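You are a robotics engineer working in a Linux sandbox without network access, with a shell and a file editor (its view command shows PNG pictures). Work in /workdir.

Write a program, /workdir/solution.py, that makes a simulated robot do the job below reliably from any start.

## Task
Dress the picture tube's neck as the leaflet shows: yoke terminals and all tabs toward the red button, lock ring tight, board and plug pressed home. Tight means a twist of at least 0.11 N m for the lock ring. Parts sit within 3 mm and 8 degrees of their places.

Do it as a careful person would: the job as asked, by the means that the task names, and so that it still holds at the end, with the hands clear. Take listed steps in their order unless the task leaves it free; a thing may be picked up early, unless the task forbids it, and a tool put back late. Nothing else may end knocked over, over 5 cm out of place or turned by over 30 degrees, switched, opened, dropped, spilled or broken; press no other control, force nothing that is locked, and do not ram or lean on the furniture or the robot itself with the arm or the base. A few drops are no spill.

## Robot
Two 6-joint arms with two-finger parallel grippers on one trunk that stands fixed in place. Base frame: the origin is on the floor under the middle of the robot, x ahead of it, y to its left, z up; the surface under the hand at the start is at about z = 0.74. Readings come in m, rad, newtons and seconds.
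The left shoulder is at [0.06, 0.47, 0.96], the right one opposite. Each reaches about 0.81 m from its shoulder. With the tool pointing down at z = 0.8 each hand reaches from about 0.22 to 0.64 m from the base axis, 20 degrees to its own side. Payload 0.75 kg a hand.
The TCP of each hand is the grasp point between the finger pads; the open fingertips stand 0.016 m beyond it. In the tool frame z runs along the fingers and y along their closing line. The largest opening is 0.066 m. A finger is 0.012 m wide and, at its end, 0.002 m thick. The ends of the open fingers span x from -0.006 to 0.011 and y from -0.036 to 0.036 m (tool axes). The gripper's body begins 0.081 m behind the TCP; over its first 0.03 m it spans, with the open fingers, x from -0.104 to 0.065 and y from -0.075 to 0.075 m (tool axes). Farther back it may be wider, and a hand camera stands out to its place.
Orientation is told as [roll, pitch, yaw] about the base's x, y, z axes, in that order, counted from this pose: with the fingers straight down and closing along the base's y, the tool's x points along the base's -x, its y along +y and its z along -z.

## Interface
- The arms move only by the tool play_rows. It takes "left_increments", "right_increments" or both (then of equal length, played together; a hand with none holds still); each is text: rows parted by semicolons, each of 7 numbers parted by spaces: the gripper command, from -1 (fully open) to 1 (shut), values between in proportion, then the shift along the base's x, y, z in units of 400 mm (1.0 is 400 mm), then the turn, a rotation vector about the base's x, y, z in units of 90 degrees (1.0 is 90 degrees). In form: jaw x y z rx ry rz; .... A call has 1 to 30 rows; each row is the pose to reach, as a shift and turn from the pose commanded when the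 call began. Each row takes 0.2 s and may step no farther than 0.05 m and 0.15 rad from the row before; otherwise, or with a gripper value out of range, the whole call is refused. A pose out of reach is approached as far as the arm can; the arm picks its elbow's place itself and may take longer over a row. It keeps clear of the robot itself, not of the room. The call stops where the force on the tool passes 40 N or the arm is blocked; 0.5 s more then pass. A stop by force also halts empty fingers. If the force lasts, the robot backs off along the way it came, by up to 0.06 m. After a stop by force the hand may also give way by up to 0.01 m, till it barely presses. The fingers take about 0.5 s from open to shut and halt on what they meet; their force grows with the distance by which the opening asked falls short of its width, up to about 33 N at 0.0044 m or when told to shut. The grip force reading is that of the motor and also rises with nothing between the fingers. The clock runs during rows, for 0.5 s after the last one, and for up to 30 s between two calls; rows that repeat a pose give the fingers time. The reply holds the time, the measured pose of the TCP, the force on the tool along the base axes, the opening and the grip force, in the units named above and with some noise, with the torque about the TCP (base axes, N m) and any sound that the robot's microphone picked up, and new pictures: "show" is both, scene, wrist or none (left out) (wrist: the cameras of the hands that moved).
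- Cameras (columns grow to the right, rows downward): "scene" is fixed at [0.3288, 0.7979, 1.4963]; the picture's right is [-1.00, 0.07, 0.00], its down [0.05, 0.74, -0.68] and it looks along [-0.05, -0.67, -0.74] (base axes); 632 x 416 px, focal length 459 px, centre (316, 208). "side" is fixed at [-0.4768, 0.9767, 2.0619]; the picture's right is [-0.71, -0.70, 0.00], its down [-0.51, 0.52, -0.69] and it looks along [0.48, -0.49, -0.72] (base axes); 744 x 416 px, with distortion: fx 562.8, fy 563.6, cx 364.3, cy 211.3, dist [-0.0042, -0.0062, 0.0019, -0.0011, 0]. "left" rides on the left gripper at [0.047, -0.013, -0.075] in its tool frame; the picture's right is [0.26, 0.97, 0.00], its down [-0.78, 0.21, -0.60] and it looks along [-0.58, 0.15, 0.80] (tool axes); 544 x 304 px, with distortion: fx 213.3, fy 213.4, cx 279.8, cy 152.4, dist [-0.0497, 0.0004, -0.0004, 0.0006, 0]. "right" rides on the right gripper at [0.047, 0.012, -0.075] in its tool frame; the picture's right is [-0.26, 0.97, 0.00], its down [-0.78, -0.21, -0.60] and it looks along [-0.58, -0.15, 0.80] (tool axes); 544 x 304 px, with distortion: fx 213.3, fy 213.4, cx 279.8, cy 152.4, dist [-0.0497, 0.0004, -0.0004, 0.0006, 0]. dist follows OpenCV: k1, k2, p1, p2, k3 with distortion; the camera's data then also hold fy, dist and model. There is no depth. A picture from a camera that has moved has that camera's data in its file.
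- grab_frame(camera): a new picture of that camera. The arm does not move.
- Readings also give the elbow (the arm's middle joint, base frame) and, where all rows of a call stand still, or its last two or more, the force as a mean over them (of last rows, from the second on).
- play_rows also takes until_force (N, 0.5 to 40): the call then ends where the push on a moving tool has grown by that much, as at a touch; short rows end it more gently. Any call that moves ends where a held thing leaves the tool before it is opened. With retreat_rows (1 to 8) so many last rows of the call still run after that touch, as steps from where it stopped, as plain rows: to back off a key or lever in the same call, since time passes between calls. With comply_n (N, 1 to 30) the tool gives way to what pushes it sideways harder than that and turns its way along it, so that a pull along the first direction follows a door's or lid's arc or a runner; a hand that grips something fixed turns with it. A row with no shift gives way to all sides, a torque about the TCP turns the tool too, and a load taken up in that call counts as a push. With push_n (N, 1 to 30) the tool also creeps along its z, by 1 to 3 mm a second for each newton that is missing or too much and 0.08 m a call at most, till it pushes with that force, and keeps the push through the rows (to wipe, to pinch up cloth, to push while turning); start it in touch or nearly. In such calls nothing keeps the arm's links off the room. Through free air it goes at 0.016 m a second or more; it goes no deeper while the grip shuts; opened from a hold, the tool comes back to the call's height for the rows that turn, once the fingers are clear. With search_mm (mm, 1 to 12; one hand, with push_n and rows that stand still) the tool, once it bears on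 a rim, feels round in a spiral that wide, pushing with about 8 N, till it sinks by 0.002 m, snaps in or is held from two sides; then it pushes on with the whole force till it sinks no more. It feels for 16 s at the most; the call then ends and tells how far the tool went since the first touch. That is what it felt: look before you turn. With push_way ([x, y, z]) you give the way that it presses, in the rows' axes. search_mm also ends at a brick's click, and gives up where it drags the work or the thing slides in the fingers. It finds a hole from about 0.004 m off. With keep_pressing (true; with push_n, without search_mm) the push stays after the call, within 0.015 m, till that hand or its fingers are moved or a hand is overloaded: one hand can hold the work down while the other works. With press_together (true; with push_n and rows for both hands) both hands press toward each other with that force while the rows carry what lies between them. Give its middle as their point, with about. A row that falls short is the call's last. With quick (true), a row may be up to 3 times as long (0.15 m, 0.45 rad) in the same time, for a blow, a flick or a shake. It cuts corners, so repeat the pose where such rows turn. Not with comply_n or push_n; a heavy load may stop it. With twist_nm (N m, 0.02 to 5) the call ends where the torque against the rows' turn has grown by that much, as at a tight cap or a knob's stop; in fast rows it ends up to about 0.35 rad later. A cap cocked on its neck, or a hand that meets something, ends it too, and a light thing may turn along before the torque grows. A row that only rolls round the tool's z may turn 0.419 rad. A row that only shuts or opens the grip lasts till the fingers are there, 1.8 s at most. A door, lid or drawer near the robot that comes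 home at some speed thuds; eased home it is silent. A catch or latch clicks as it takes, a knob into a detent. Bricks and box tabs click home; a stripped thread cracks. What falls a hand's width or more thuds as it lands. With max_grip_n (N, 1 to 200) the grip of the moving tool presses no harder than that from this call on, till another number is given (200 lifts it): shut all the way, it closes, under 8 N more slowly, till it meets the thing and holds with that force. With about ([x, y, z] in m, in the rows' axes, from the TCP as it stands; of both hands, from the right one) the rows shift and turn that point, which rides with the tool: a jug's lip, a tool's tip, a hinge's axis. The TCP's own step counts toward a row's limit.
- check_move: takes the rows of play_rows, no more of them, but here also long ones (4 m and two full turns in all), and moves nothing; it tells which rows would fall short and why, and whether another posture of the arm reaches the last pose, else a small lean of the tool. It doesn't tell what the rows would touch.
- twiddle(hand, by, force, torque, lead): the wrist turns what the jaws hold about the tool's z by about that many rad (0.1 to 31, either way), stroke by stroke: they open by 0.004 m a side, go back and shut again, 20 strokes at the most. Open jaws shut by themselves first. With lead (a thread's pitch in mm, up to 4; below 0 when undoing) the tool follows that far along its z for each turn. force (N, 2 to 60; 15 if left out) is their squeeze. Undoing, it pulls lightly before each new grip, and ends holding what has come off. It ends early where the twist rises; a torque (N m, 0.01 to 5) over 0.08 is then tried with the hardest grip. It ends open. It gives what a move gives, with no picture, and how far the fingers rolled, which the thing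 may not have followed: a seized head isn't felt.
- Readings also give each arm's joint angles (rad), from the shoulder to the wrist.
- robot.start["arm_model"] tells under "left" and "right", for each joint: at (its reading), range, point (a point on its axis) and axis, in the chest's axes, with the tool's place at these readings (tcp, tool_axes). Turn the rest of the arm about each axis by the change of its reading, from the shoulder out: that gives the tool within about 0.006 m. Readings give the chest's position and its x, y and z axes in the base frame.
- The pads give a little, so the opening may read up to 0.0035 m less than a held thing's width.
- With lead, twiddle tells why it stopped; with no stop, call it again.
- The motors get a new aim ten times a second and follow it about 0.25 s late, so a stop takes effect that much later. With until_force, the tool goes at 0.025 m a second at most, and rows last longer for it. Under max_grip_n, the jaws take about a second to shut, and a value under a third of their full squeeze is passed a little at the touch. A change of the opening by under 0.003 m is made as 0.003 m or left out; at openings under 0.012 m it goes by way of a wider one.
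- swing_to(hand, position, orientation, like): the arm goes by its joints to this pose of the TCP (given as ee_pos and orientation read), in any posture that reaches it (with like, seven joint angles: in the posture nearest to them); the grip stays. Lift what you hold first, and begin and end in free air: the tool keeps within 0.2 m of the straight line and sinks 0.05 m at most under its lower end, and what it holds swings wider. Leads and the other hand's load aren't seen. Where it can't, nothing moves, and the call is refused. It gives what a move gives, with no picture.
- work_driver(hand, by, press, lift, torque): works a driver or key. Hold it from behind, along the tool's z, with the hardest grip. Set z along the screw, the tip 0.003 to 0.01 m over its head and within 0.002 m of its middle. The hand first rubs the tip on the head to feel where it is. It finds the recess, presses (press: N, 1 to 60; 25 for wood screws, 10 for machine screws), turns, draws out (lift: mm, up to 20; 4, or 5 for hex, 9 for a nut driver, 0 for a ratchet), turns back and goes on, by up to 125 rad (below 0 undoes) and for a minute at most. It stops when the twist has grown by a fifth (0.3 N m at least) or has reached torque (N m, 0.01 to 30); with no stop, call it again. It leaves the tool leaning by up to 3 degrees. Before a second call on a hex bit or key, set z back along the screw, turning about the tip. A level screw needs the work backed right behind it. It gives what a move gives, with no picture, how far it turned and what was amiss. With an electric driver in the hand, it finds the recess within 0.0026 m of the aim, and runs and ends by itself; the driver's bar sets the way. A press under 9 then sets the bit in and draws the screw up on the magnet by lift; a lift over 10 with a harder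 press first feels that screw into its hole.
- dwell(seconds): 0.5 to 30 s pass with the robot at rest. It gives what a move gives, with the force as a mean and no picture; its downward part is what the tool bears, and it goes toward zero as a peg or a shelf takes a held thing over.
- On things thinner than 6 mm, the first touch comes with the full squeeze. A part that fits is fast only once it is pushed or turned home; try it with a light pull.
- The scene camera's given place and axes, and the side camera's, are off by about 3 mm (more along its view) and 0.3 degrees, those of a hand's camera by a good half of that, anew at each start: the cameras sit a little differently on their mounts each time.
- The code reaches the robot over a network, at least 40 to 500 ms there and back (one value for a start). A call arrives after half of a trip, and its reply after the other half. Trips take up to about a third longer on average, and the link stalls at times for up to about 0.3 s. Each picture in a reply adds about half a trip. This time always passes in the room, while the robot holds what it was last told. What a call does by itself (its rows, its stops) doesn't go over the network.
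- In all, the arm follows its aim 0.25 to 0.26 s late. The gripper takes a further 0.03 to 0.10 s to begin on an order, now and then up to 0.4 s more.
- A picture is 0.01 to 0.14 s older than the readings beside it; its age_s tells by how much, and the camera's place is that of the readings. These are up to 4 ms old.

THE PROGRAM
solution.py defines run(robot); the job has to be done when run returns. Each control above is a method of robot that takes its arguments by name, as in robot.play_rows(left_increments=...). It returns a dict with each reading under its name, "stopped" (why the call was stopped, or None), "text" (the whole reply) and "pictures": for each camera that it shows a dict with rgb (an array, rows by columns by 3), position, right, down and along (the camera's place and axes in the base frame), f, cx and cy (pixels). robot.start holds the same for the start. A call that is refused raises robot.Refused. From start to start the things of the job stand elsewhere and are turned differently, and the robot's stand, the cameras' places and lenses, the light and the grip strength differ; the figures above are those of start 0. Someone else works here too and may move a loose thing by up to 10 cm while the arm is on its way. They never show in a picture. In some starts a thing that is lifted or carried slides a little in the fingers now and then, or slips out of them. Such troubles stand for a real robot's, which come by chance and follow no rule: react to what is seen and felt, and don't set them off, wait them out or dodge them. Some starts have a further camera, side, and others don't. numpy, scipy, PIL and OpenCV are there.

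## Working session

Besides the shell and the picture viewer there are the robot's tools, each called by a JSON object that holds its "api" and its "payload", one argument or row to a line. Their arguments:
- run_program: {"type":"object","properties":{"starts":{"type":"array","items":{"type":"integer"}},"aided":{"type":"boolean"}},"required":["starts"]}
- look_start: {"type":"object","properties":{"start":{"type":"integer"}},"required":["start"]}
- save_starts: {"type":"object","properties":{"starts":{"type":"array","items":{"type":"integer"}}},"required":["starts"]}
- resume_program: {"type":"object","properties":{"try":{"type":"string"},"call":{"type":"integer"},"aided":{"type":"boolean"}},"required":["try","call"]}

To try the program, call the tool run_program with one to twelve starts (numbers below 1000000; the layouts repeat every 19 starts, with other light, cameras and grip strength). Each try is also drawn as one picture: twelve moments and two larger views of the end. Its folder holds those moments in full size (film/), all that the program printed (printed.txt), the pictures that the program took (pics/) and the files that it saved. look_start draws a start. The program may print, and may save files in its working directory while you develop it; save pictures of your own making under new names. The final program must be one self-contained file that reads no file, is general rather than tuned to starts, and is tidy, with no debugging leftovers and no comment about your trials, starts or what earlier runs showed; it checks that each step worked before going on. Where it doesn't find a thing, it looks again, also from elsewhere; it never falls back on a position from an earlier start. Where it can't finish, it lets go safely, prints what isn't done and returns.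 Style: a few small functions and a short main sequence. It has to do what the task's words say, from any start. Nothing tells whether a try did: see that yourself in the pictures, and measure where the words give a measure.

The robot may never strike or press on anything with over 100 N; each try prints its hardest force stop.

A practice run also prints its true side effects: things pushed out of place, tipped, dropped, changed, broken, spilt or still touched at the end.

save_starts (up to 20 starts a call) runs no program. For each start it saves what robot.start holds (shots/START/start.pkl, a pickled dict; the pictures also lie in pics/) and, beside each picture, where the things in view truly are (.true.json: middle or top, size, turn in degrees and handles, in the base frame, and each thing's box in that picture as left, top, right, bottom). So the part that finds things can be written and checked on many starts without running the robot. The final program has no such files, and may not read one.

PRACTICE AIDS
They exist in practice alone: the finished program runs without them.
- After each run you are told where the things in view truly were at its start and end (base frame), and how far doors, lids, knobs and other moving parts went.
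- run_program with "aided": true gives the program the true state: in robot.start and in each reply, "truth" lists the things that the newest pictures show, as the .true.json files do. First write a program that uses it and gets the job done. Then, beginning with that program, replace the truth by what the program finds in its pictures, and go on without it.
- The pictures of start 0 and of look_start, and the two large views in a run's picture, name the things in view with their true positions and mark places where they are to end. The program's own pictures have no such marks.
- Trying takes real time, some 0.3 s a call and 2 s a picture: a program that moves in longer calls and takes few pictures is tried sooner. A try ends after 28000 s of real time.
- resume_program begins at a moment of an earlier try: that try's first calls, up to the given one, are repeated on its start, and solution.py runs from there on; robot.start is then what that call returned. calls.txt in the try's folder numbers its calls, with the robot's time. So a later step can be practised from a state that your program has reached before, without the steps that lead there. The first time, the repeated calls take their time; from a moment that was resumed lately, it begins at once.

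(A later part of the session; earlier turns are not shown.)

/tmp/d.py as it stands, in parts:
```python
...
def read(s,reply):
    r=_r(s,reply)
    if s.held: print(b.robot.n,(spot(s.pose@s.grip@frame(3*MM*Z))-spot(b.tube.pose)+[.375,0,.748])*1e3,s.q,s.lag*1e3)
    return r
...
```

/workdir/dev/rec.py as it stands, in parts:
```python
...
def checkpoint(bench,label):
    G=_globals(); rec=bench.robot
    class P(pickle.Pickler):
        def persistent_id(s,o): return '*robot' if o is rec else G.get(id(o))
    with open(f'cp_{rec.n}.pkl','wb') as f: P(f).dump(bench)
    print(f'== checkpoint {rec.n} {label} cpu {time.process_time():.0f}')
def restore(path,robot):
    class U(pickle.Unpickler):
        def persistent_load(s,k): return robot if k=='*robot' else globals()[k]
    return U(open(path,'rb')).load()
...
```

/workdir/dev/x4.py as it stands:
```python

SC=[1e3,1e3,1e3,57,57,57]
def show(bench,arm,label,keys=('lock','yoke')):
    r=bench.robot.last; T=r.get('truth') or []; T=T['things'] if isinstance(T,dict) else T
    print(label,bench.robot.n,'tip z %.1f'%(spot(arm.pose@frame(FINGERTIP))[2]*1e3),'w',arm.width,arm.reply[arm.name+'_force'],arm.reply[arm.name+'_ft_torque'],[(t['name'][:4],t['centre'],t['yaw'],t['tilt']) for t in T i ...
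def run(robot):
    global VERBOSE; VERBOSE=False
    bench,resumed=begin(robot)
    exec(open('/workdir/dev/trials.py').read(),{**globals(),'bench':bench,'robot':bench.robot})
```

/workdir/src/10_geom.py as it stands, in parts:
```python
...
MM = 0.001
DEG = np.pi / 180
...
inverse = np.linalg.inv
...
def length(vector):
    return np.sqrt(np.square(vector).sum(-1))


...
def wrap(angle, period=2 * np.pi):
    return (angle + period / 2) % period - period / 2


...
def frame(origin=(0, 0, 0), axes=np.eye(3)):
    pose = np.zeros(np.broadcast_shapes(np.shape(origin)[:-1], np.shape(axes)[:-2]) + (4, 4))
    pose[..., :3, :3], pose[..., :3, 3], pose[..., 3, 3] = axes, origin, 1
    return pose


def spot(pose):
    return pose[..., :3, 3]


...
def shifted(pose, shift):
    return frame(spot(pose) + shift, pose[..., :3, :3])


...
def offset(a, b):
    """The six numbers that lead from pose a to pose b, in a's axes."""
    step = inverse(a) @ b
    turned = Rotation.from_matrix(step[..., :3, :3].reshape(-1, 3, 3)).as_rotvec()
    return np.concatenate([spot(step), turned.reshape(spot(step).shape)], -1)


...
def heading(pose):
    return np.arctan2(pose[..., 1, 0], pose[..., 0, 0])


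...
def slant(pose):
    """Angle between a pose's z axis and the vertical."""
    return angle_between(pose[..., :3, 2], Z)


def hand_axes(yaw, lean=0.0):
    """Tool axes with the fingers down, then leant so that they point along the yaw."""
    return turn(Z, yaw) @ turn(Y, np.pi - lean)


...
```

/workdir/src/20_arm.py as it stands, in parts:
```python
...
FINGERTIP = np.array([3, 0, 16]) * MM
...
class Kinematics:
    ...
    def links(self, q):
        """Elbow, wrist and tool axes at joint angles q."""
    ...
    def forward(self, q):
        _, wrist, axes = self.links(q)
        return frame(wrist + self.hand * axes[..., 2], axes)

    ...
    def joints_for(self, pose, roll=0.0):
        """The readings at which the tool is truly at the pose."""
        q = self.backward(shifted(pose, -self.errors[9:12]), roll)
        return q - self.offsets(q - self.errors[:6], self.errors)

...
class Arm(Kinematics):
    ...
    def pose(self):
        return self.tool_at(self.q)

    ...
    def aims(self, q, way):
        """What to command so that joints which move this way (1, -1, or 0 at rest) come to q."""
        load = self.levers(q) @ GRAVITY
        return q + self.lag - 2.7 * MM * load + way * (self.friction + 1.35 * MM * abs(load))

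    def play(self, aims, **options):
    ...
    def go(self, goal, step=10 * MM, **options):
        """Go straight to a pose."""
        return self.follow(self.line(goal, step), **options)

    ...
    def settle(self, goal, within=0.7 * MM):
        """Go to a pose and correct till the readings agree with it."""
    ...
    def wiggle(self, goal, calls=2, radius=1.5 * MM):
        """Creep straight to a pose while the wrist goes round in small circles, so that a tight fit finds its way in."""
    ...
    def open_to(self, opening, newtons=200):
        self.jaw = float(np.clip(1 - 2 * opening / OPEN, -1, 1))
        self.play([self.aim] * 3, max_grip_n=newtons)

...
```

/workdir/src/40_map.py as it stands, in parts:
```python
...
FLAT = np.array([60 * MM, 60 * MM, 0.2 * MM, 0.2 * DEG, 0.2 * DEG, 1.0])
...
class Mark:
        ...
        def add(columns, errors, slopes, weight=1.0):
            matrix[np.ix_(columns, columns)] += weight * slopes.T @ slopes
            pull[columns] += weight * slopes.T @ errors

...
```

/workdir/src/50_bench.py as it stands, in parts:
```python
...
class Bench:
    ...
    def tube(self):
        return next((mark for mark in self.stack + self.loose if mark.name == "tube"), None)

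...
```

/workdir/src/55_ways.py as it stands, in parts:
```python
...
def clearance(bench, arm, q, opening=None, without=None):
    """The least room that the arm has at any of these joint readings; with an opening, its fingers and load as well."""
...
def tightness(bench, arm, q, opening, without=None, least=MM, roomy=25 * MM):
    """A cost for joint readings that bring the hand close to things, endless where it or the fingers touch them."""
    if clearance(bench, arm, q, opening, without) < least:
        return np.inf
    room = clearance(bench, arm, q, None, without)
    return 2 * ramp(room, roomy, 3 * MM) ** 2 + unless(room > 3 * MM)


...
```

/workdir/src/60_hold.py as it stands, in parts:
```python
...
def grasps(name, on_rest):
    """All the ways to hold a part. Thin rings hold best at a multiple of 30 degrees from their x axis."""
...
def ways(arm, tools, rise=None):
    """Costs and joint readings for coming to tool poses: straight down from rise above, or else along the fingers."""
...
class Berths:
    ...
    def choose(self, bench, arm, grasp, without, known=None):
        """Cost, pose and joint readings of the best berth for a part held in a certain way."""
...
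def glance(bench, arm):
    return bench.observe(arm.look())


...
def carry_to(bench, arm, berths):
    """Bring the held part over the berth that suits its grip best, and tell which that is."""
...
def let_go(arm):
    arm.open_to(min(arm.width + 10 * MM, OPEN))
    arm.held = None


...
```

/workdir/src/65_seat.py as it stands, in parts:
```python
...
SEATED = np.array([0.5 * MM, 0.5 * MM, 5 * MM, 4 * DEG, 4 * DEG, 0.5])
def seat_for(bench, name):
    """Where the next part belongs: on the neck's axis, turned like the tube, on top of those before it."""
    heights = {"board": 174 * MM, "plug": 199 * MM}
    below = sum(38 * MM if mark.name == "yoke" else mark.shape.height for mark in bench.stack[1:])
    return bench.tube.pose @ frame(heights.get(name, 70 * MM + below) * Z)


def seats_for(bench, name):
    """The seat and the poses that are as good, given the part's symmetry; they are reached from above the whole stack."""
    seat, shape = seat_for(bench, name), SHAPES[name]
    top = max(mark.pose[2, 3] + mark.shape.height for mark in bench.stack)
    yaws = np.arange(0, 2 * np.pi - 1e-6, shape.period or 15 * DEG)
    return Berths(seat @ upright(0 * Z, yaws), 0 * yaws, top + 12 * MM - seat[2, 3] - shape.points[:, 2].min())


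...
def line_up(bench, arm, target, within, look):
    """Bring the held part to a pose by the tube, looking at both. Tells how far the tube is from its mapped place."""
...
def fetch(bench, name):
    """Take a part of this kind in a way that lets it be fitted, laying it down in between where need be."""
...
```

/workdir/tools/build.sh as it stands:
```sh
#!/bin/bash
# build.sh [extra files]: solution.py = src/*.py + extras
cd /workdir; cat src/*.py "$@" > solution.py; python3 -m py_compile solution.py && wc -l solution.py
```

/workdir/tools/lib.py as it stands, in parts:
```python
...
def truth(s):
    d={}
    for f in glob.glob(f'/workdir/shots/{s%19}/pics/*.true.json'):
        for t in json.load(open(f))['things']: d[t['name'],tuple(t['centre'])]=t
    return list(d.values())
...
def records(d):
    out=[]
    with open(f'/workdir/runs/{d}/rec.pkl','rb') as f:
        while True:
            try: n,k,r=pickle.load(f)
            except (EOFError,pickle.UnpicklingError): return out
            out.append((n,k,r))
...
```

View /workdir/v/a.png

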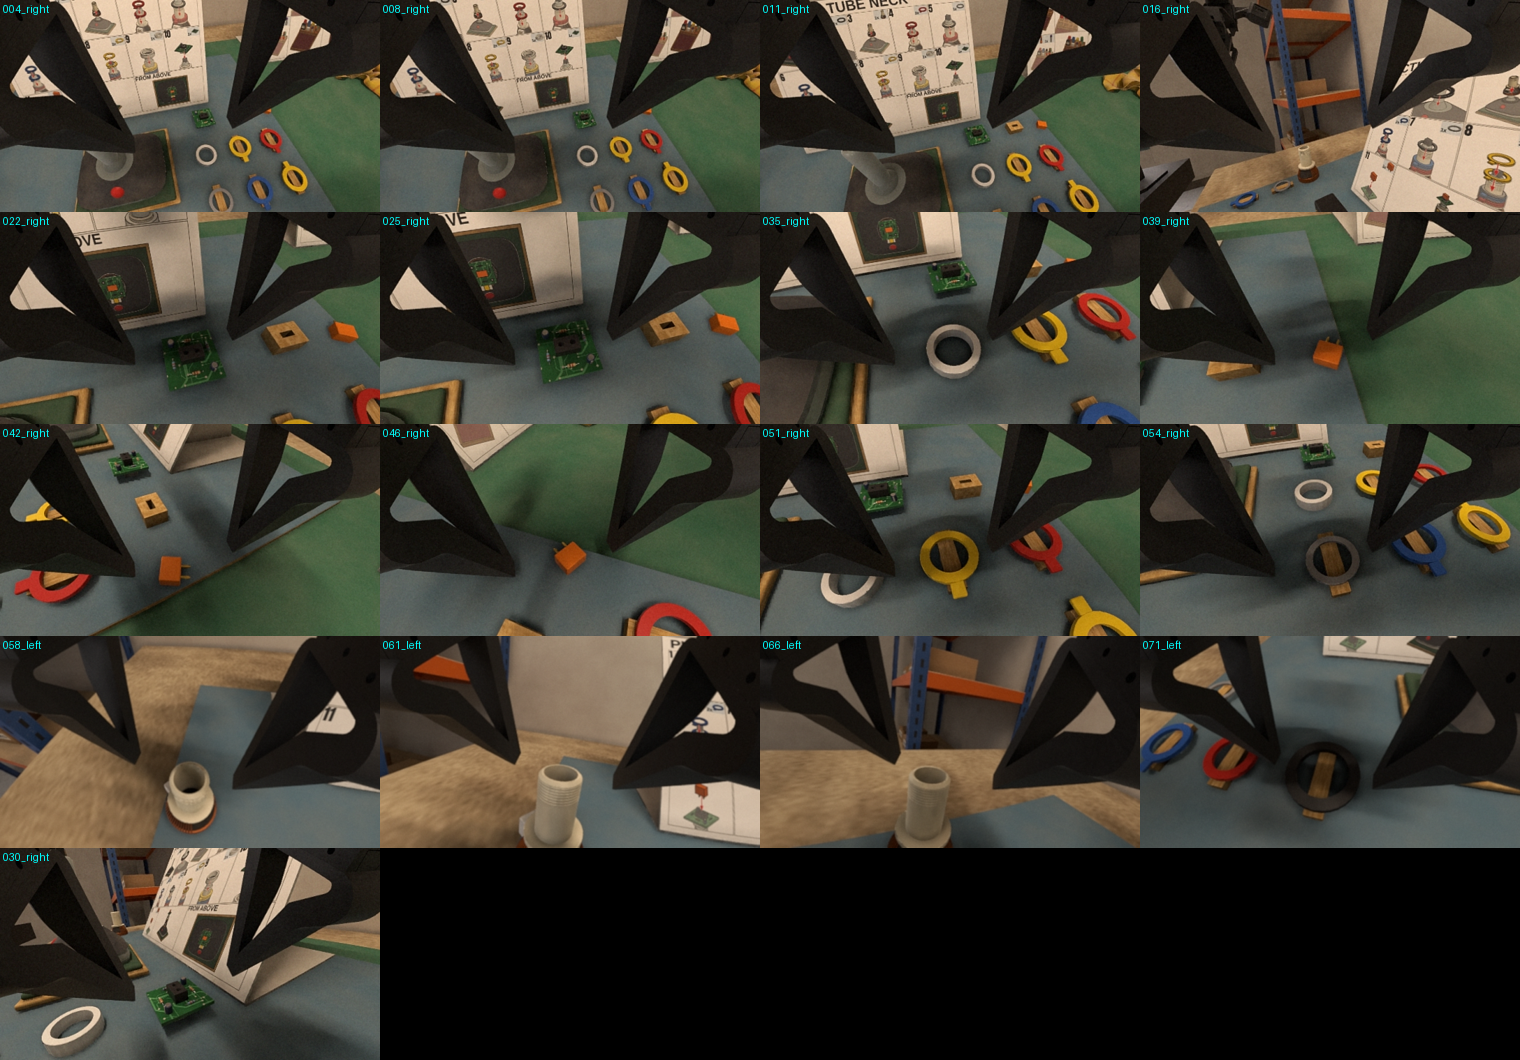

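```bash
cd /workdir && python3 - <<'E'
exec(open('tools/lib.py').read())
for s in range(19):
    T=truth(s); tb=[t for t in T if t['name']=='picture tube'][0]['centre']
    print(s,[(t['name'][:5],(np.array(t['centre'])-tb).round(3)[:2].tolist(),t['centre'][2],t['yaw'],t['tilt']) for t in T if t['name'] in('neck board','spark gap plug','lock ring','deflection yoke')])
print(truth(0))
E
python3 - <<'E'
from PIL import Image
a=Image.open('/workdir/runs/004_start15/pics/025_right.png').rotate(180).crop((200,130,340,270)).resize((700,700),Image.BICUBIC)
b=Image.open('/workdir/runs/004_start15/pics/022_right.png').rotate(180).crop((110,50,230,170)).resize((700,700),Image.BICUBIC)
W=Image.new('RGB',(1400,700)); W.paste(a,(0,0)); W.paste(b,(700,0)); W=W.point(lambda v:min(255,int(255*(v/200)**.75))); W.save('/workdir/v/a.png')
E
```

```text
0 [('defle', [0.042, 0.222], 0.791, -158.0, 0), ('lock ', [0.011, -0.139], 0.754, -136.0, 0), ('neck ', [0.08, -0.18], 0.76, -90.0, 0), ('spark', [-0.047, -0.296], 0.754, 138.0, 90)]
1 [('defle', [0.053, 0.197], 0.791, -19.0, 0), ('lock ', [-0.005, -0.16], 0.754, -90.0, 0), ('neck ', [0.067, -0.187], 0.76, -45.0, 0), ('spark', [0.031, -0.262], 0.754, 141.0, 90)]
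2 [('defle', [0.091, 0.305], 0.791, -177.0, 0), ('lock ', [0.044, -0.143], 0.754, -99.0, 0), ('neck ', [0.056, -0.209], 0.76, -86.0, 0), ('spark', [-0.082, -0.373], 0.746, 99.0, 90)]
3 [('defle', [0.035, 0.233], 0.791, -5.0, 0), ('lock ', [-0.122, -0.091], 0.754, -146.0, 0), ('neck ', [0.053, -0.135], 0.76, -94.0, 0), ('spark', [-0.019, -0.357], 0.754, 158.0, 90)]
4 [('defle', [0.051, 0.216], 0.791, 31.0, 0), ('lock ', [-0.005, -0.16], 0.754, -90.0, 0), ('neck ', [0.062, -0.195], 0.76, 132.0, 0), ('spark', [0.005, -0.343], 0.754, -82.0, 90)]
5 [('defle', [0.003, 0.228], 0.791, -142.0, 0), ('lock ', [-0.118, -0.042], 0.754, -116.0, 0), ('neck ', [0.059, -0.176], 0.76, 104.0, 0), ('spark', [-0.034, -0.388], 0.746, -11.0, 90)]
6 [('defle', [0.071, 0.374], 0.789, 120.0, 16), ('lock ', [-0.122, -0.019], 0.754, -53.0, 0), ('neck ', [0.083, -0.21], 0.76, 41.0, 0), ('spark', [0.048, -0.344], 0.754, -179.0, 90)]
7 [('defle', [0.071, 0.346], 0.791, 65.0, 0), ('lock ', [-0.028, -0.158], 0.754, -111.0, 0), ('neck ', [0.052, -0.143], 0.76, -47.0, 0), ('spark', [0.135, -0.305], 0.754, 178.0, 90)]
8 [('defle', [0.009, 0.19], 0.791, -45.0, 0), ('lock ', [-0.005, -0.16], 0.754, -90.0, 0), ('neck ', [0.08, -0.18], 0.76, -90.0, 0), ('spark', [0.029, -0.335], 0.754, 92.0, 90)]
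9 [('defle', [-0.006, 0.166], 0.791, 81.0, 0), ('lock ', [-0.118, -0.051], 0.754, -167.0, 0), ('neck ', [0.079, -0.212], 0.76, 73.0, 0), ('spark', [-0.044, -0.366], 0.751, 0.0, 123)]
10 [('defle', [0.0, 0.221], 0.791, 67.0, 0), ('lock ', [-0.114, -0.033], 0.754, 171.0, 0), ('neck ', [0.08, -0.18], 0.76, -90.0, 0), ('spark', [-0.128, -0.367], 0.752, 42.0, 106)]
11 [('defle', [0.012, 0.243], 0.791, -121.0, 0), ('lock ', [-0.014, -0.136], 0.754, 165.0, 0), ('neck ', [0.08, -0.18], 0.76, -90.0, 0), ('spark', [-0.045, -0.34], 0.754, 40.0, 90)]
12 [('defle', [0.049, 0.204], 0.791, -83.0, 0), ('lock ', [-0.029, -0.138], 0.754, 103.0, 0), ('neck ', [0.057, -0.2], 0.76, 95.0, 0), ('spark', [-0.125, -0.263], 0.754, -85.0, 90)]
13 [('defle', [0.068, 0.318], 0.791, -173.0, 0), ('lock ', [-0.121, -0.098], 0.754, 118.0, 0), ('neck ', [0.063, -0.168], 0.76, 153.0, 0), ('spark', [0.1, -0.359], 0.754, -176.0, 90)]
14 [('defle', [0.008, 0.228], 0.791, 81.0, 0), ('lock ', [0.136, -0.246], 0.754, 6.0, 0), ('neck ', [0.039, -0.147], 0.76, -169.0, 0), ('spark', [-0.047, -0.371], 0.75, -138.0, 73)]
15 [('defle', [0.07, 0.328], 0.791, 145.0, 0), ('lock ', [-0.005, -0.16], 0.754, -90.0, 0), ('neck ', [0.08, -0.18], 0.76, -90.0, 0), ('spark', [0.073, -0.347], 0.754, -120.0, 90)]
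16 [('defle', [0.067, 0.261], 0.791, -11.0, 0), ('lock ', [-0.005, -0.16], 0.754, -90.0, 0), ('neck ', [0.084, -0.202], 0.76, 159.0, 0), ('spark', [-0.035, -0.38], 0.746, -165.0, 90)]
17 [('defle', [0.016, 0.215], 0.791, -92.0, 0), ('lock ', [0.008, -0.169], 0.754, -109.0, 0), ('neck ', [0.08, -0.18], 0.76, -90.0, 0), ('spark', [0.046, -0.331], 0.754, 49.0, 90)]
18 [('defle', [0.027, 0.202], 0.791, 55.0, 0), ('lock ', [0.018, -0.163], 0.754, 165.0, 0), ('neck ', [0.08, -0.18], 0.76, -90.0, 0), ('spark', [-0.107, -0.285], 0.758, -156.0, 113)]
[{'name': 'rubber cushion', 'centre': [0.335, 0.31, 0.759], 'size': [0.054, 0.054, 0.006], 'yaw': -90.0, 'tilt': 0, 'foot_top_z': [0.756, 0.762], 'box': [228, 49, 259, 80]}, {'name': 'deflection yoke', 'centre': [0.467, 0.372, 0.791], 'size': [0.056, 0.061, 0.086], 'yaw': -158.0, 'tilt': 0, 'foot_top_z': [0.748, 0.834], 'box': [245, 117, 273, 155]}, {'name': 'magnet ring', 'centre': [0.415, -0.16, 0.758], 'size': [0.044, 0.055, 0.004], 'yaw': -90.0, 'tilt': 0, 'foot_top_z': [0.756, 0.76], 'box': [-5, 23, 22, 58]}, {'name': 'magnet ring', 'centre': [0.34, 0.39, 0.758], 'size': [0.044, 0.055, 0.004], 'yaw': 90.0, 'tilt': 0, 'foot_top_z': [0.756, 0.76], 'box': [272, 64, 295, 93]}, {'name': 'spacer ring', 'centre': [0.42, 0.465, 0.757], 'size': [0.041, 0.041, 0.003], 'yaw': -90.0, 'tilt': 0, 'foot_top_z': [0.756, 0.759], 'box': [295, 115, 314, 133]}, {'name': 'magnet ring', 'centre': [0.33, -0.085, 0.758], 'size': [0.044, 0.055, 0.004], 'yaw': -90.0, 'tilt': 0, 'foot_top_z': [0.756, 0.76], 'box': [17, -15, 48, 22]}, {'name': 'magnet ring', 'centre': [0.33, 0.465, 0.758], 'size': [0.044, 0.055, 0.004], 'yaw': -90.0, 'tilt': 0, 'foot_top_z': [0.756, 0.76], 'box': [308, 72, 331, 100]}, {'name': 'spacer ring', 'centre': [0.335, -0.01, 0.757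], 'size': [0.041, 0.041, 0.003], 'yaw': -90.0, 'tilt': 0, 'foot_top_z': [0.756, 0.759], 'box': [58, 0, 85, 29]}, {'name': 'magnet ring', 'centre': [0.34, -0.16, 0.758], 'size': [0.044, 0.055, 0.004], 'yaw': 90.0, 'tilt': 0, 'foot_top_z': [0.756, 0.76], 'box': [-4, -8, 10, 18]}, {'name': 'magnet ring', 'centre': [0.415, -0.085, 0.758], 'size': [0.044, 0.055, 0.004], 'yaw': -90.0, 'tilt': 0, 'foot_top_z': [0.756, 0.76], 'box': [29, 33, 57, 66]}, {'name': 'lock ring', 'centre': [0.436, 0.011, 0.754], 'size': [0.041, 0.041, 0.012], 'yaw': -136.0, 'tilt': 0, 'foot_top_z': [0.748, 0.76], 'box': [80, 60, 105, 84]}, {'name': 'neck board', 'centre': [0.505, -0.03, 0.76], 'size': [0.046, 0.046, 0.025], 'yaw': -90.0, 'tilt': 0, 'foot_top_z': [0.748, 0.773], 'box': [63, 86, 86, 97]}, {'name': 'spark gap plug', 'centre': [0.378, -0.146, 0.754], 'size': [0.02, 0.012, 0.024], 'yaw': 138.0, 'tilt': 90, 'foot_top_z': [0.748, 0.76], 'box': [3, 14, 21, 33]}, {'name': 'picture tube', 'centre': [0.425, 0.15, 0.841], 'size': [0.184, 0.152, 0.186], 'yaw': -90.0, 'tilt': 0, 'foot_top_z': [0.748, 0.934], 'box': [107, 30, 208, 129]}, {'name': 'tube job board', 'centre': [0.49, 0.15, 0.752], 'size': [0.72, 0.53, 0.024], 'yaw': -90.0, 'tilt': 0, 'foot_top_z': [0.74, 0.764], 'box': [-11, -27, 365, 216]}, {'name': 'tube leaflet', 'centre': [0.651, 0.15, 0.881], 'size': [0.42, 0.193, 0.265], 'yaw': -90.0, 'tilt': 0, 'foot_top_z': [0.748, 1.013], 'box': [39, 144, 247, 296]}]
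```

View /workdir/v/a.png

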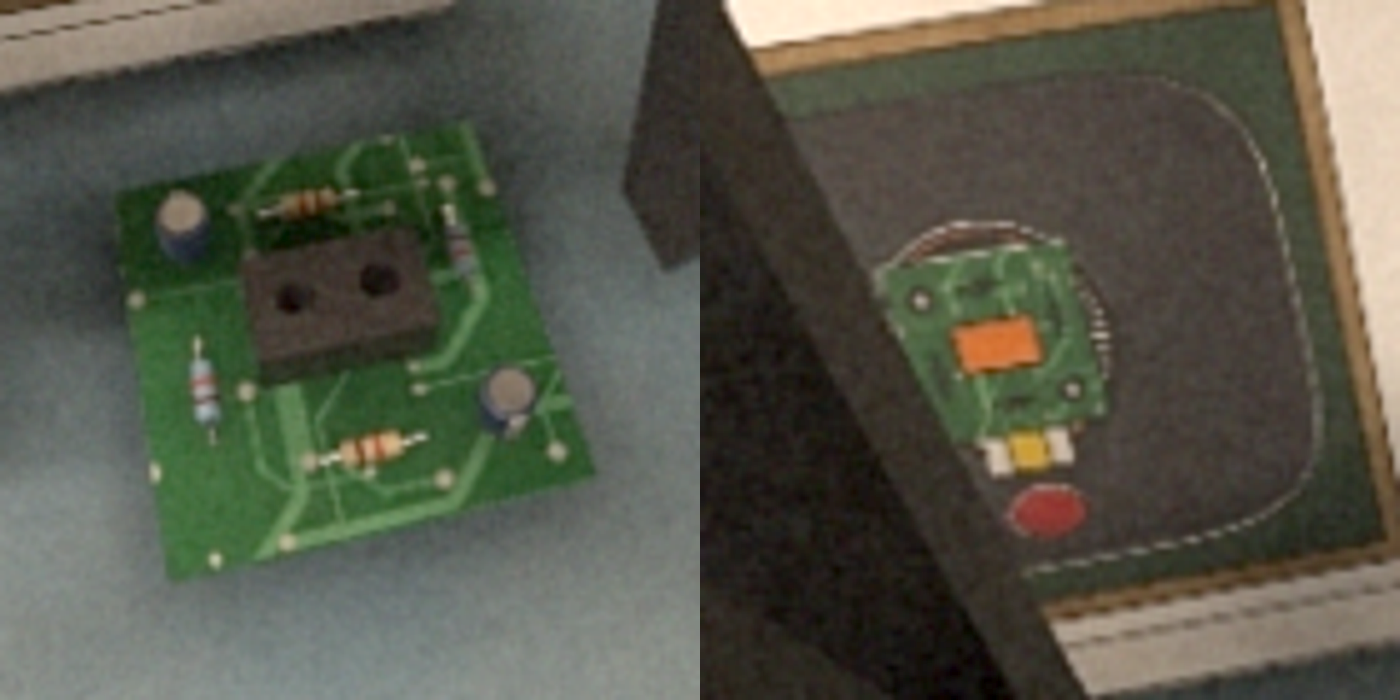

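```bash
cd /workdir
cat > dev/trials.py <<'E'
arm=bench.arms[0]
bench.add(bench.stack,'lock ring',shifted(seat_for(bench,'lock ring'),0*Z),SEATED)
arm.go(shifted(arm.pose,50*MM*Z)); glance(bench,arm)
print([ (m.name,(spot(m.pose)*1e3).round(1),round(heading(m.pose)/DEG)) for m in bench.stack])
checkpoint(bench,'board')
arm=fetch(bench,'board'); checkpoint(bench,'board held')
name='board'
seats = seats_for(bench, name)
seat = carry_to(bench, arm, seats)
spin, clear = inverse(seats.poses[0]) @ seat, seats.rise - 6 * MM
above=lambda height: shifted(seat_for(bench, name) @ spin, height * Z)
shift = line_up(bench, arm, lambda: above(clear), 1.5 * MM, feel_grip)
show(bench,arm,'above',('neck',)); checkpoint(bench,'board above')
shift = line_up(bench, arm, lambda: above(13*MM), 0.9 * MM, glance)
show(bench,arm,'mouth',('neck',))
arm.wiggle(shifted(above(5*MM), shift) @ inverse(arm.grip)); glance(bench,arm)
show(bench,arm,'wiggled',('neck',)); checkpoint(bench,'board started')
for h in (3,1,-1,-3):
    arm.go(shifted(above(h*MM), shift) @ inverse(arm.grip)); show(bench,arm,f'to {h}',('neck',))
glance(bench,arm); show(bench,arm,'end',('neck',))
E
echo "037_start4 514" > dev/resume.txt; tools/build.sh dev/rec.py dev/x4.py
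```

```text
1550 solution.py
```

{"api": "resume_program", "payload": {
  "try": "037_start4",
  "call": 514,
  "aided": true
}}

```text
start 4: the program ran to its end; ended at 904 s after 41 calls; force stops 0; side effects: pt card is still touched; picture: runs/038_start4/film.png
truly, at the start (base frame, m): rubber cushion middle [0.285, 0.36, 0.759], turned -90.0 degrees; deflection yoke middle [0.426, 0.416, 0.791], turned 31.0 degrees; magnet ring middle [0.365, -0.11, 0.758], turned -90.0 degrees; magnet ring middle [0.29, 0.44, 0.758], turned 90.0 degrees; spacer ring middle [0.37, 0.515, 0.757], turned -90.0 degrees; magnet ring middle [0.28, -0.035, 0.758], turned -90.0 degrees; magnet ring middle [0.28, 0.515, 0.758], turned -90.0 degrees; spacer ring middle [0.285, 0.04, 0.757], turned -90.0 degrees; magnet ring middle [0.29, -0.11, 0.758], turned 90.0 degrees; magnet ring middle [0.365, -0.035, 0.758], turned -90.0 degrees; lock ring middle [0.37, 0.04, 0.754], turned -90.0 degrees; neck board middle [0.437, 0.005, 0.76], turned 132.0 degrees; spark gap plug middle [0.38, -0.143, 0.754], turned -82.0 degrees; picture tube middle [0.375, 0.2, 0.841], turned -90.0 degrees; tube job board middle [0.44, 0.2, 0.752], turned -90.0 degrees; tube leaflet middle [0.601, 0.2, 0.881], turned -90.0 degrees
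truly, at the end (base frame, m): rubber cushion middle [0.375, 0.2, 0.821], turned 136.0 degrees; deflection yoke middle [0.372, 0.2, 0.867], turned -90.0 degrees; magnet ring middle [0.369, 0.201, 0.868], turned -90.0 degrees; magnet ring middle [0.37, 0.201, 0.864], turned -92.0 degrees; magnet ring middle [0.37, 0.2, 0.875], turned -85.0 degrees; magnet ring middle [0.37, 0.2, 0.879], turned -85.0 degrees; magnet ring middle [0.37, 0.2, 0.89], turned -90.0 degrees; magnet ring middle [0.37, 0.2, 0.886], turned -89.0 degrees; lock ring middle [0.375, 0.2, 0.898], turned 93.0 degrees; neck board middle [0.375, 0.2, 0.936], turned -90.0 degrees; spark gap plug middle [0.38, -0.143, 0.754], turned -82.0 degrees; picture tube middle [0.375, 0.2, 0.841], turned -90.0 degrees; tube job board middle [0.44, 0.2, 0.752], turned -90.0 degrees; tube leaflet middle [0.601, 0.2, 0.881], turned -90.0 degrees; pocket torch middle [0.285, -0.485, 0.787], turned -86.0 degrees; valve carton middle [0.215, -0.485, 0.778], turned -86.0 degrees
[('tube', array([376.3, 198.5, 748.4]), 180), ('cushion', array([374.3, 199.4, 816.8]), -45), ('yoke', array([375.8, 199.1, 824.7]), 178), ('red ring', array([376. , 199.4, 861.3]), 178), ('red ring', array([375.4, 199.2, 865.7]), 179), ('spacer', array([376.7, 198.5, 869.2]), -167), ('blue ring', array([375.6, 198.7, 873.5]), -180), ('blue ring', array([375.4, 198.3, 877. ]), -179), ('spacer', array([376. , 199. , 878.9]), -180), ('yellow ring', array([376.4, 198.6, 883.9]), 179), ('yellow ring', array([376.3, 198.9, 887.5]), -180), ('lock ring', array([375.2, 199.2, 892.6]), -180)]
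== checkpoint 516 board cpu 1
board left cost 0.00 lean 8 True [ 0.91  1.02  0.86 -0.04  1.11  0.04] cpu 1 839.2
   mark [ 0.17 -0.07  0.36 -0.22 -0.32 -0.05] True 0.8
   mark [ 0.26 -0.04  0.02 -0.01  0.   -0.  ] True 0.81
   width 0.0115 0.012 28.9 [-0.07 -0.05 -0.26  0.13 -0.1  -0.45]
   grip [0.4  0.72] [ 0.08  1.02  0.59  0.67 -0.14 -1.44] 0.0115
== checkpoint 537 board held cpu 3
   grip [0.66 0.82] [-1.44 -0.47  0.63 -0.22  1.38  1.24] 0.0115
   miss [-0.44  0.58  0.36 -1.28  0.51  1.14] shift [ 0.16 -0.09  0.11]
above 545 tip z 955.8 w 0.0115 [2.4, -1.8, 0.8] [0.07, 0.03, 0.04] [('neck', [0.376, 0.2, 0.952], -89.0, 0)]
== checkpoint 545 board above cpu 4
   miss [ 0.35 -0.35 -1.15  0.   -0.12 -0.16] shift [ 0.2  -0.47  0.2 ]
mouth 547 tip z 950.4 w 0.0115 [0.6, 0.5, 0.1] [0.05, 0.05, -0.03] [('neck', [0.376, 0.201, 0.946], -90.0, 1)]
wiggled 550 tip z 942.9 w 0.0115 [2.2, -4.1, -0.3] [0.1, 0.02, 0.09] [('neck', [0.375, 0.2, 0.939], -90.0, 1)]
== checkpoint 550 board started cpu 4
to 3 551 tip z 942.5 w 0.0115 [-2.6, 1.2, -0.1] [0.12, 0.03, 0.04] [('neck', [0.375, 0.2, 0.939], -90.0, 1)]
to 1 552 tip z 941.3 w 0.0115 [1.0, -2.8, 4.0] [0.19, 0.17, 0.03] [('neck', [0.375, 0.2, 0.937], -90.0, 1)]
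to -1 553 tip z 939.3 w 0.0115 [-3.4, 1.5, 3.4] [0.07, -0.06, -0.11] [('neck', [0.375, 0.2, 0.936], -90.0, 1)]
to -3 554 tip z 939.4 w 0.0115 [-1.8, -0.1, 7.3] [0.2, 0.13, -0.09] [('neck', [0.375, 0.2, 0.936], -90.0, 1)]
end 555 tip z 939.7 w 0.0115 [-1.8, -0.1, 7.3] [0.2, 0.13, -0.09] [('neck', [0.375, 0.2, 0.936], -90.0, 1)]
```

```bash
cd /workdir && cat > dev/trials.py <<'E'
arm=bench.arms[0]; T=bench.tube.pose
def pressing(arm,q,force):
    elbow=arm.links(q)[0]; p=spot(arm.forward(q)); r=np.array([0,length((p-arm.shoulder)[:2]),length((p-elbow)[:2]),0,0,0])
    return arm.aims(q,np.sign(r))+2.7*MM*force*r
arm.go(shifted(arm.pose,-4*MM*Z),2*MM); show(bench,arm,'down',('neck',))
let_go(arm); show(bench,arm,'open',('neck',))
mark=bench.add(bench.stack,'board',seat_for(bench,'board'),SEATED)
arm.go(shifted(arm.pose,30*MM*Z)); glance(bench,arm); show(bench,arm,'up',('neck',)); print(offset(seat_for(bench,'board'),mark.pose)*SC)
arm.open_to(0)
top=spot(mark.pose)+25*MM*Z
tool=frame(top,hand_axes(0))@frame(-FINGERTIP)
arm.settle(shifted(tool,15*MM*Z)); v=glance(bench,arm); print(offset(seat_for(bench,'board'),mark.pose)*SC)
arm.settle(shifted(tool,3*MM*Z)); checkpoint(bench,'over board')
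q0=arm.q+wrap(arm.joints_for(tool,arm.q[3])-arm.q)
for F in (0,4,8,12,16,20,24,28,32,36,4,0):
    arm.play([pressing(arm,q0,F)]*4); show(bench,arm,f'pressed {F}',('neck',))
arm.go(shifted(tool,20*MM*Z)); glance(bench,arm); show(bench,arm,'up',('neck',)); print(offset(seat_for(bench,'board'),mark.pose)*SC)
checkpoint(bench,'plug')
E
echo "038_start4 550" > dev/resume.txt; tools/build.sh dev/rec.py dev/x4.py
```

```text
1550 solution.py
```

{"api": "resume_program", "payload": {
  "try": "038_start4",
  "call": 550,
  "aided": true
}}

```text
start 4: the program ran to its end; ended at 940 s after 27 calls; force stops 0; side effects: none; picture: runs/039_start4/film.png
truly, at the start (base frame, m): rubber cushion middle [0.285, 0.36, 0.759], turned -90.0 degrees; deflection yoke middle [0.426, 0.416, 0.791], turned 31.0 degrees; magnet ring middle [0.365, -0.11, 0.758], turned -90.0 degrees; magnet ring middle [0.29, 0.44, 0.758], turned 90.0 degrees; spacer ring middle [0.37, 0.515, 0.757], turned -90.0 degrees; magnet ring middle [0.28, -0.035, 0.758], turned -90.0 degrees; magnet ring middle [0.28, 0.515, 0.758], turned -90.0 degrees; spacer ring middle [0.285, 0.04, 0.757], turned -90.0 degrees; magnet ring middle [0.29, -0.11, 0.758], turned 90.0 degrees; magnet ring middle [0.365, -0.035, 0.758], turned -90.0 degrees; lock ring middle [0.37, 0.04, 0.754], turned -90.0 degrees; neck board middle [0.437, 0.005, 0.76], turned 132.0 degrees; spark gap plug middle [0.38, -0.143, 0.754], turned -82.0 degrees; picture tube middle [0.375, 0.2, 0.841], turned -90.0 degrees; tube job board middle [0.44, 0.2, 0.752], turned -90.0 degrees; tube leaflet middle [0.601, 0.2, 0.881], turned -90.0 degrees
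truly, at the end (base frame, m): rubber cushion middle [0.375, 0.201, 0.821], turned 136.0 degrees; deflection yoke middle [0.372, 0.2, 0.867], turned -90.0 degrees; magnet ring middle [0.369, 0.201, 0.868], turned -90.0 degrees; magnet ring middle [0.37, 0.201, 0.864], turned -92.0 degrees; magnet ring middle [0.37, 0.2, 0.875], turned -85.0 degrees; magnet ring middle [0.37, 0.2, 0.879], turned -85.0 degrees; magnet ring middle [0.37, 0.2, 0.89], turned -90.0 degrees; magnet ring middle [0.37, 0.2, 0.886], turned -89.0 degrees; lock ring middle [0.375, 0.201, 0.898], turned 93.0 degrees; neck board middle [0.375, 0.2, 0.935], turned -90.0 degrees; spark gap plug middle [0.379, -0.143, 0.754], turned -82.0 degrees; picture tube middle [0.375, 0.2, 0.841], turned -90.0 degrees; tube job board middle [0.44, 0.2, 0.752], turned -90.0 degrees; tube leaflet middle [0.601, 0.2, 0.881], turned -90.0 degrees; pocket torch middle [0.285, -0.485, 0.787], turned -86.0 degrees; valve carton middle [0.215, -0.485, 0.778], turned -86.0 degrees
down 551 tip z 940.7 w 0.0115 [-3.2, 1.6, -2.8] [-0.06, -0.06, 0.09] [('neck', [0.375, 0.2, 0.937], -90.0, 1)]
open 552 tip z 940.7 w 0.0214 [-3.1, 2.9, -2.0] [-0.06, -0.06, 0.05] [('neck', [0.375, 0.2, 0.936], -90.0, 0)]
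up 554 tip z 972.2 w 0.0214 [-2.5, 1.2, -0.4] [0.03, 0.02, 0.05] [('neck', [0.375, 0.2, 0.936], -90.0, 0)]
[ 0.33 -0.31  1.91  0.16  1.98 -0.03]
[ 0.49 -0.38  2.06  0.27  2.11  0.21]
== checkpoint 563 over board cpu 1
pressed 0 564 tip z 950.6 w 0.0 [-0.5, 0.3, 2.8] [-0.03, -0.02, 0.05] [('neck', [0.375, 0.2, 0.936], -90.0, 0)]
pressed 4 565 tip z 948.1 w 0.0 [0.9, -0.2, 2.7] [0.01, 0.07, 0.03] [('neck', [0.375, 0.2, 0.936], -90.0, 0)]
pressed 8 566 tip z 947.5 w 0.0 [-0.5, 0.3, 7.4] [0.04, 0.08, 0.06] [('neck', [0.375, 0.2, 0.936], -90.0, 0)]
pressed 12 567 tip z 947.5 w 0.0 [-1.1, 1.7, 9.5] [-0.1, -0.01, 0.06] [('neck', [0.375, 0.2, 0.936], -90.0, 0)]
pressed 16 568 tip z 947.5 w 0.0 [-0.6, 1.1, 9.8] [-0.12, -0.05, 0.0] [('neck', [0.375, 0.2, 0.936], -90.0, 0)]
pressed 20 569 tip z 948.1 w 0.0 [-0.1, -0.6, 13.4] [-0.14, 0.01, 0.02] [('neck', [0.375, 0.2, 0.936], -90.0, 0)]
  [570] text: heard: snap
pressed 24 570 tip z 947.2 w 0.0 [1.9, -2.5, 17.5] [-0.11, 0.05, 0.05] [('neck', [0.375, 0.2, 0.935], -90.0, 0)]
pressed 28 571 tip z 946.4 w 0.0 [-1.2, 0.5, 16.4] [-0.21, -0.01, 0.01] [('neck', [0.375, 0.2, 0.935], -90.0, 0)]
pressed 32 572 tip z 946.4 w 0.0 [0.1, 0.5, 19.5] [-0.09, -0.05, 0.06] [('neck', [0.375, 0.2, 0.935], -90.0, 0)]
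pressed 36 573 tip z 946.4 w 0.0 [-1.0, 1.1, 23.3] [-0.03, 0.08, 0.1] [('neck', [0.375, 0.2, 0.935], -90.0, 0)]
pressed 4 574 tip z 946.7 w 0.0 [-0.8, 0.9, 2.8] [0.01, 0.06, 0.01] [('neck', [0.375, 0.2, 0.935], -90.0, 0)]
pressed 0 575 tip z 946.7 w 0.0 [-0.8, -0.5, 1.5] [0.04, 0.01, 0.01] [('neck', [0.375, 0.2, 0.935], -90.0, 0)]
up 577 tip z 968.6 w 0.0 [1.2, 0.5, -1.0] [0.07, 0.07, -0.06] [('neck', [0.375, 0.2, 0.935], -90.0, 0)]
[ 0.57 -0.35  1.73  0.27  2.14  0.3 ]
== checkpoint 577 plug cpu 1
```

```bash
cd /workdir
python3 - <<'E'
exec(open('tools/lib.py').read())
R=records('039_start4')
for n,k,r in R:
    if 'snap' in r.get('text',''): print({k:v for k,v in r.items() if k not in('pictures','truth')})
E
cat > dev/trials.py <<'E'
arm=fetch(bench,'plug'); checkpoint(bench,'plug held'); K=('plug',)
show(bench,arm,'held',K)
name='plug'
seats = seats_for(bench, name)
seat = carry_to(bench, arm, seats)
spin, clear = inverse(seats.poses[0]) @ seat, seats.rise - 6 * MM
above=lambda height: shifted(seat_for(bench, name) @ spin, height * Z)
shift = line_up(bench, arm, lambda: above(clear), 1.5 * MM, feel_grip)
show(bench,arm,'above',K); checkpoint(bench,'plug above')
shift = line_up(bench, arm, lambda: above(10*MM), 0.9 * MM, glance)
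show(bench,arm,'mouth',K)
arm.wiggle(shifted(above(2*MM), shift) @ inverse(arm.grip)); glance(bench,arm)
show(bench,arm,'wiggled',K); checkpoint(bench,'plug started')
for h in (1,-1,-3):
    arm.go(shifted(above(h*MM), shift) @ inverse(arm.grip)); show(bench,arm,f'to {h}',K)
glance(bench,arm); show(bench,arm,'end',K)
E
echo "039_start4 577" > dev/resume.txt; tools/build.sh dev/rec.py dev/x4.py
```

```text
{'stopped': None, 'text': "clock: 930.7\nleft_ee_pos: [0.3795, 0.1984, 0.9617]\nleft_orientation: [0.019, -0.026, -0.045]\nleft_force: [1.9, -2.5, 17.5]\nleft_mean force: [2.18, -2.46, 17.0]\nleft_ft_torque: [-0.11, 0.05, 0.05]\nleft_gripper_width: 0.0\nleft_gripper_force: 20.0\nleft_joint angles: [0.719, 0.234, 0.0, 1.593, -0.031, 1.306, 0.682]\nleft_elbow: [0.1562, 0.3862, 1.238]\nright_ee_pos: [0.2936, -0.4948, 1.1083]\nright_orientation: [-0.004, -0.004, -0.108]\nright_force: [-0.2, -0.1, 0.4]\nright_mean force: [-0.02, -0.18, -0.04]\nright_ft_torque: [0.0, -0.03, 0.01]\nright_gripper_width: 0.066\nright_gripper_force: 0.1\nright_joint angles: [-0.103, -0.4, 0.0, 1.808, -0.003, 1.73, 0.005]\nright_elbow: [-0.0008, -0.464, 1.2601]\nleft joints allow a turn about the tool's z of: [3.665, -2.269]\nchest position: [-0.0002, -0.0, 0.9599]\nchest axes: [[1.0, 0.0, 0.0002], [0.0, 1.0, 0.0002], [-0.0002, -0.0002, 1.0]]\nheard: snap", 'clock': 930.7, 'left_ee_pos': [0.3795, 0.1984, 0.9617], 'left_orientation': [0.019, -0.026, -0.045], 'left_force': [1.9, -2.5, 17.5], 'left_mean force': [2.18, -2.46, 17.0], 'left_ft_torque': [-0.11, 0.05, 0.05], 'left_gripper_width': 0.0, 'left_gripper_force': 20.0, 'left_joint angles': [0.719, 0.234, 0.0, 1.593, -0.031, 1.306, 0.682], 'left_elbow': [0.1562, 0.3862, 1.238], 'right_ee_pos': [0.2936, -0.4948, 1.1083], 'right_orientation': [-0.004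, -0.004, -0.108], 'right_force': [-0.2, -0.1, 0.4], 'right_mean force': [-0.02, -0.18, -0.04], 'right_ft_torque': [0.0, -0.03, 0.01], 'right_gripper_width': 0.066, 'right_gripper_force': 0.1, 'right_joint angles': [-0.103, -0.4, 0.0, 1.808, -0.003, 1.73, 0.005], 'right_elbow': [-0.0008, -0.464, 1.2601], "left joints allow a turn about the tool's z of": [3.665, -2.269], 'chest position': [-0.0002, -0.0, 0.9599], 'chest axes': [[1.0, 0.0, 0.0002], [0.0, 1.0, 0.0002], [-0.0002, -0.0002, 1.0]], 'heard': 'snap'}
1550 solution.py
```

{"api": "resume_program", "payload": {
  "try": "039_start4",
  "call": 577,
  "aided": true
}}

```text
start 4: the program crashed; ended at 940 s after 0 calls; force stops 0; side effects: none; picture: runs/040_start4/film.png
truly, at the start (base frame, m): rubber cushion middle [0.285, 0.36, 0.759], turned -90.0 degrees; deflection yoke middle [0.426, 0.416, 0.791], turned 31.0 degrees; magnet ring middle [0.365, -0.11, 0.758], turned -90.0 degrees; magnet ring middle [0.29, 0.44, 0.758], turned 90.0 degrees; spacer ring middle [0.37, 0.515, 0.757], turned -90.0 degrees; magnet ring middle [0.28, -0.035, 0.758], turned -90.0 degrees; magnet ring middle [0.28, 0.515, 0.758], turned -90.0 degrees; spacer ring middle [0.285, 0.04, 0.757], turned -90.0 degrees; magnet ring middle [0.29, -0.11, 0.758], turned 90.0 degrees; magnet ring middle [0.365, -0.035, 0.758], turned -90.0 degrees; lock ring middle [0.37, 0.04, 0.754], turned -90.0 degrees; neck board middle [0.437, 0.005, 0.76], turned 132.0 degrees; spark gap plug middle [0.38, -0.143, 0.754], turned -82.0 degrees; picture tube middle [0.375, 0.2, 0.841], turned -90.0 degrees; tube job board middle [0.44, 0.2, 0.752], turned -90.0 degrees; tube leaflet middle [0.601, 0.2, 0.881],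 turned -90.0 degrees
truly, at the end (base frame, m): rubber cushion middle [0.375, 0.201, 0.821], turned 136.0 degrees; deflection yoke middle [0.372, 0.2, 0.867], turned -90.0 degrees; magnet ring middle [0.369, 0.201, 0.868], turned -90.0 degrees; magnet ring middle [0.37, 0.201, 0.864], turned -92.0 degrees; magnet ring middle [0.37, 0.2, 0.875], turned -85.0 degrees; magnet ring middle [0.37, 0.2, 0.879], turned -85.0 degrees; magnet ring middle [0.37, 0.2, 0.89], turned -90.0 degrees; magnet ring middle [0.37, 0.2, 0.886], turned -89.0 degrees; lock ring middle [0.375, 0.201, 0.898], turned 93.0 degrees; neck board middle [0.375, 0.2, 0.935], turned -90.0 degrees; spark gap plug middle [0.379, -0.143, 0.754], turned -82.0 degrees; picture tube middle [0.375, 0.2, 0.841], turned -90.0 degrees; tube job board middle [0.44, 0.2, 0.752], turned -90.0 degrees; tube leaflet middle [0.601, 0.2, 0.881], turned -90.0 degrees; pocket torch middle [0.285, -0.485, 0.787], turned -86.0 degrees; valve carton middle [0.215, -0.485, 0.778], turned -86.0 degrees
   direct inf ferry inf 48 3.874340729
Traceback (most recent call last):
  File "solution.py", line 1550, in run
    exec(open('/workdir/dev/trials.py').read(),{**globals(),'bench':bench,'robot':bench.robot})
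    ~~~~^^^^^^^^^^^^^^^^^^^^^^^^^^^^^^^^^^^^^^^^^^^^^^^^^^^^^^^^^^^^^^^^^^^^^^^^^^^^^^^^^^^^^^^
  File "<string>", line 1, in <module>
  File "solution.py", line 1477, in fetch
    raise Trouble(f"no way is found to bring the {name} to the neck")
<run_path>.Trouble: no way is found to bring the plug to the neck
```

```bash
cd /workdir && cat tools/p2.py; cat > tools/pl.py <<'E'
exec(open('tools/lib.py').read())
bench=restore('runs/039_start4/cp_577.pkl',None)
mark=[m for m in bench.loose if m.name=='plug'][0]
print([(m.name,len(m.sightings)) for m in bench.loose]); print(mark.pose*1e3,mark.spread is FLAT, mark.votes)
seats=seats_for(bench,'plug'); print(seats.rise)
for g in grasps('plug',False)[::2]:
    tool=mark.pose@g.tool
    if tool[2,2]>-.5: continue
    row=[]
    for arm in bench.arms:
        c,q=ways(arm,tool); row.append((round(float(c),2),round(tightness(bench,arm,q,g.opening,mark),2),round(clearance(bench,arm,q[-1],g.opening,mark)*1e3,1),round(seats.choose(bench,arm,g,mark)[0],2)))
    print(round(180-slant(tool)/DEG),tool[2,0]<0,'seat lean',round(180-slant(g.tool)/DEG),g.tool[2,0]<0,*row)
E
python3 tools/pl.py | sed 's/np.float64//g'
```

```text
"""plans for every layout, from true poses"""
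from lib import *
import lib; lib.VERBOSE=False
def ideal(s):
    class Stub: pass
    r=Stub(); r.start=pickle.load(open(f'/workdir/shots/{s}/start.pkl','rb')); b=Bench(r); b.rough=False
    for n,P in true_poses(s): b.add(b.stack if n=='tube' else b.loose,n,P,FLAT)
    t=[x for x in truth(s) if 'plug' in x['name']][0]
    b.add(b.loose,'plug',upright([*t['centre'][:2],MAT],(t['yaw']-90)*DEG)@lying('plug'),FLAT)
    b.fixtures+=[(REST,upright(spot(m.pose),np.pi)) for m in b.loose if m.name in ON_RESTS]
    return b
if __name__=='__main__':
  for s in map(int,sys.argv[1:]):
    b=ideal(s); print('start',s,spot(b.tube.pose))
    for name in ORDER:
        t=time.time(); seats=seats_for(b,name); marks=[m for m in b.loose if m.name==name]; on={}
        plan=min((best_grasp(b,m,m.pose,seats,on) for m in marks),key=lambda p:p.cost); txt=f'  {name:12s} direct {plan.cost:.2f}'
        if plan.arm: txt+=f' {plan.arm.name} lean {180-slant(plan.grasp.tool)/DEG:.0f}'
        if plan.cost>2:
            for m in marks:
                B=way_stations(b,m,seats); f=best_grasp(b,m,m.pose,B,{}); txt+=f' | ferry {f.cost:.2f} ({np.isfinite(B.costs).sum()}/{len(B.costs)})'
                if f.cost+1<plan.cost: plan=f
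        print(txt,'%.1fs'%(time.time()-t)); b.loose.remove(plan.mark or marks[0]); b.add(b.stack,name,seat_for(b,name),SEATED)
[('plug', 1)]
[[ 260.22 -950.15 -171.78  385.39]
 [-421.82 -271.91  864.95 -171.61]
 [-868.53 -152.62 -471.55  732.69]
 [   0.      0.      0.   1000.  ]] False [388.1  345.88 322.04 307.59 316.17 320.46 304.63 290.69 291.86 311.91 321.87 345.76 350.26 314.05 293.31 295.32 338.1  365.14]
0.021423335750640586
59 False seat lean 60 True (1.05, inf, (-63.1), (0.0)) (inf, inf, (-63.1), inf)
52 False seat lean 68 True (inf, inf, (-42.8), (0.0)) (0.19, inf, (-42.8), inf)
44 False seat lean 75 True (0.8, inf, (-22.1), (0.0)) (0.0, inf, (-22.1), inf)
37 False seat lean 83 True (inf, inf, (-15.5), (0.0)) (0.0, inf, (-15.5), inf)
30 False seat lean 90 True (inf, inf, (-15.1), (0.0)) (0.0, inf, (-15.1), inf)
23 False seat lean 98 True (inf, inf, (-13.5), (0.0)) (0.0, inf, (-14.6), inf)
16 False seat lean 105 True (inf, inf, (-12.4), (0.15)) (0.0, inf, (-14.1), inf)
11 False seat lean 113 True (inf, inf, (-11.6), inf) (0.0, inf, (-13.5), inf)
9 True seat lean 120 True (inf, inf, (-10.8), inf) (0.0, inf, (-13.1), inf)
9 False seat lean 120 False (inf, inf, (-10.7), inf) (0.0, inf, (-13.1), inf)
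11 True seat lean 113 False (inf, inf, (-11.5), inf) (0.0, inf, (-13.5), inf)
16 True seat lean 105 False (inf, inf, (-12.3), (0.17)) (0.0, inf, (-14.1), inf)
23 True seat lean 98 False (inf, inf, (-13.3), (0.0)) (0.0, inf, (-14.6), inf)
30 True seat lean 90 False (inf, inf, (-14.8), (0.0)) (0.0, inf, (-15.1), inf)
37 True seat lean 83 False (inf, inf, (-15.5), (0.0)) (0.0, inf, (-15.5), inf)
44 True seat lean 75 False (0.77, inf, (-15.8), (0.0)) (0.0, inf, (-15.8), inf)
52 True seat lean 68 False (inf, inf, (-16.1), (0.0)) (0.11, inf, (-16.1), inf)
59 True seat lean 60 False (1.11, inf, (-21.5), (0.0)) (inf, inf, (-21.5), inf)
```

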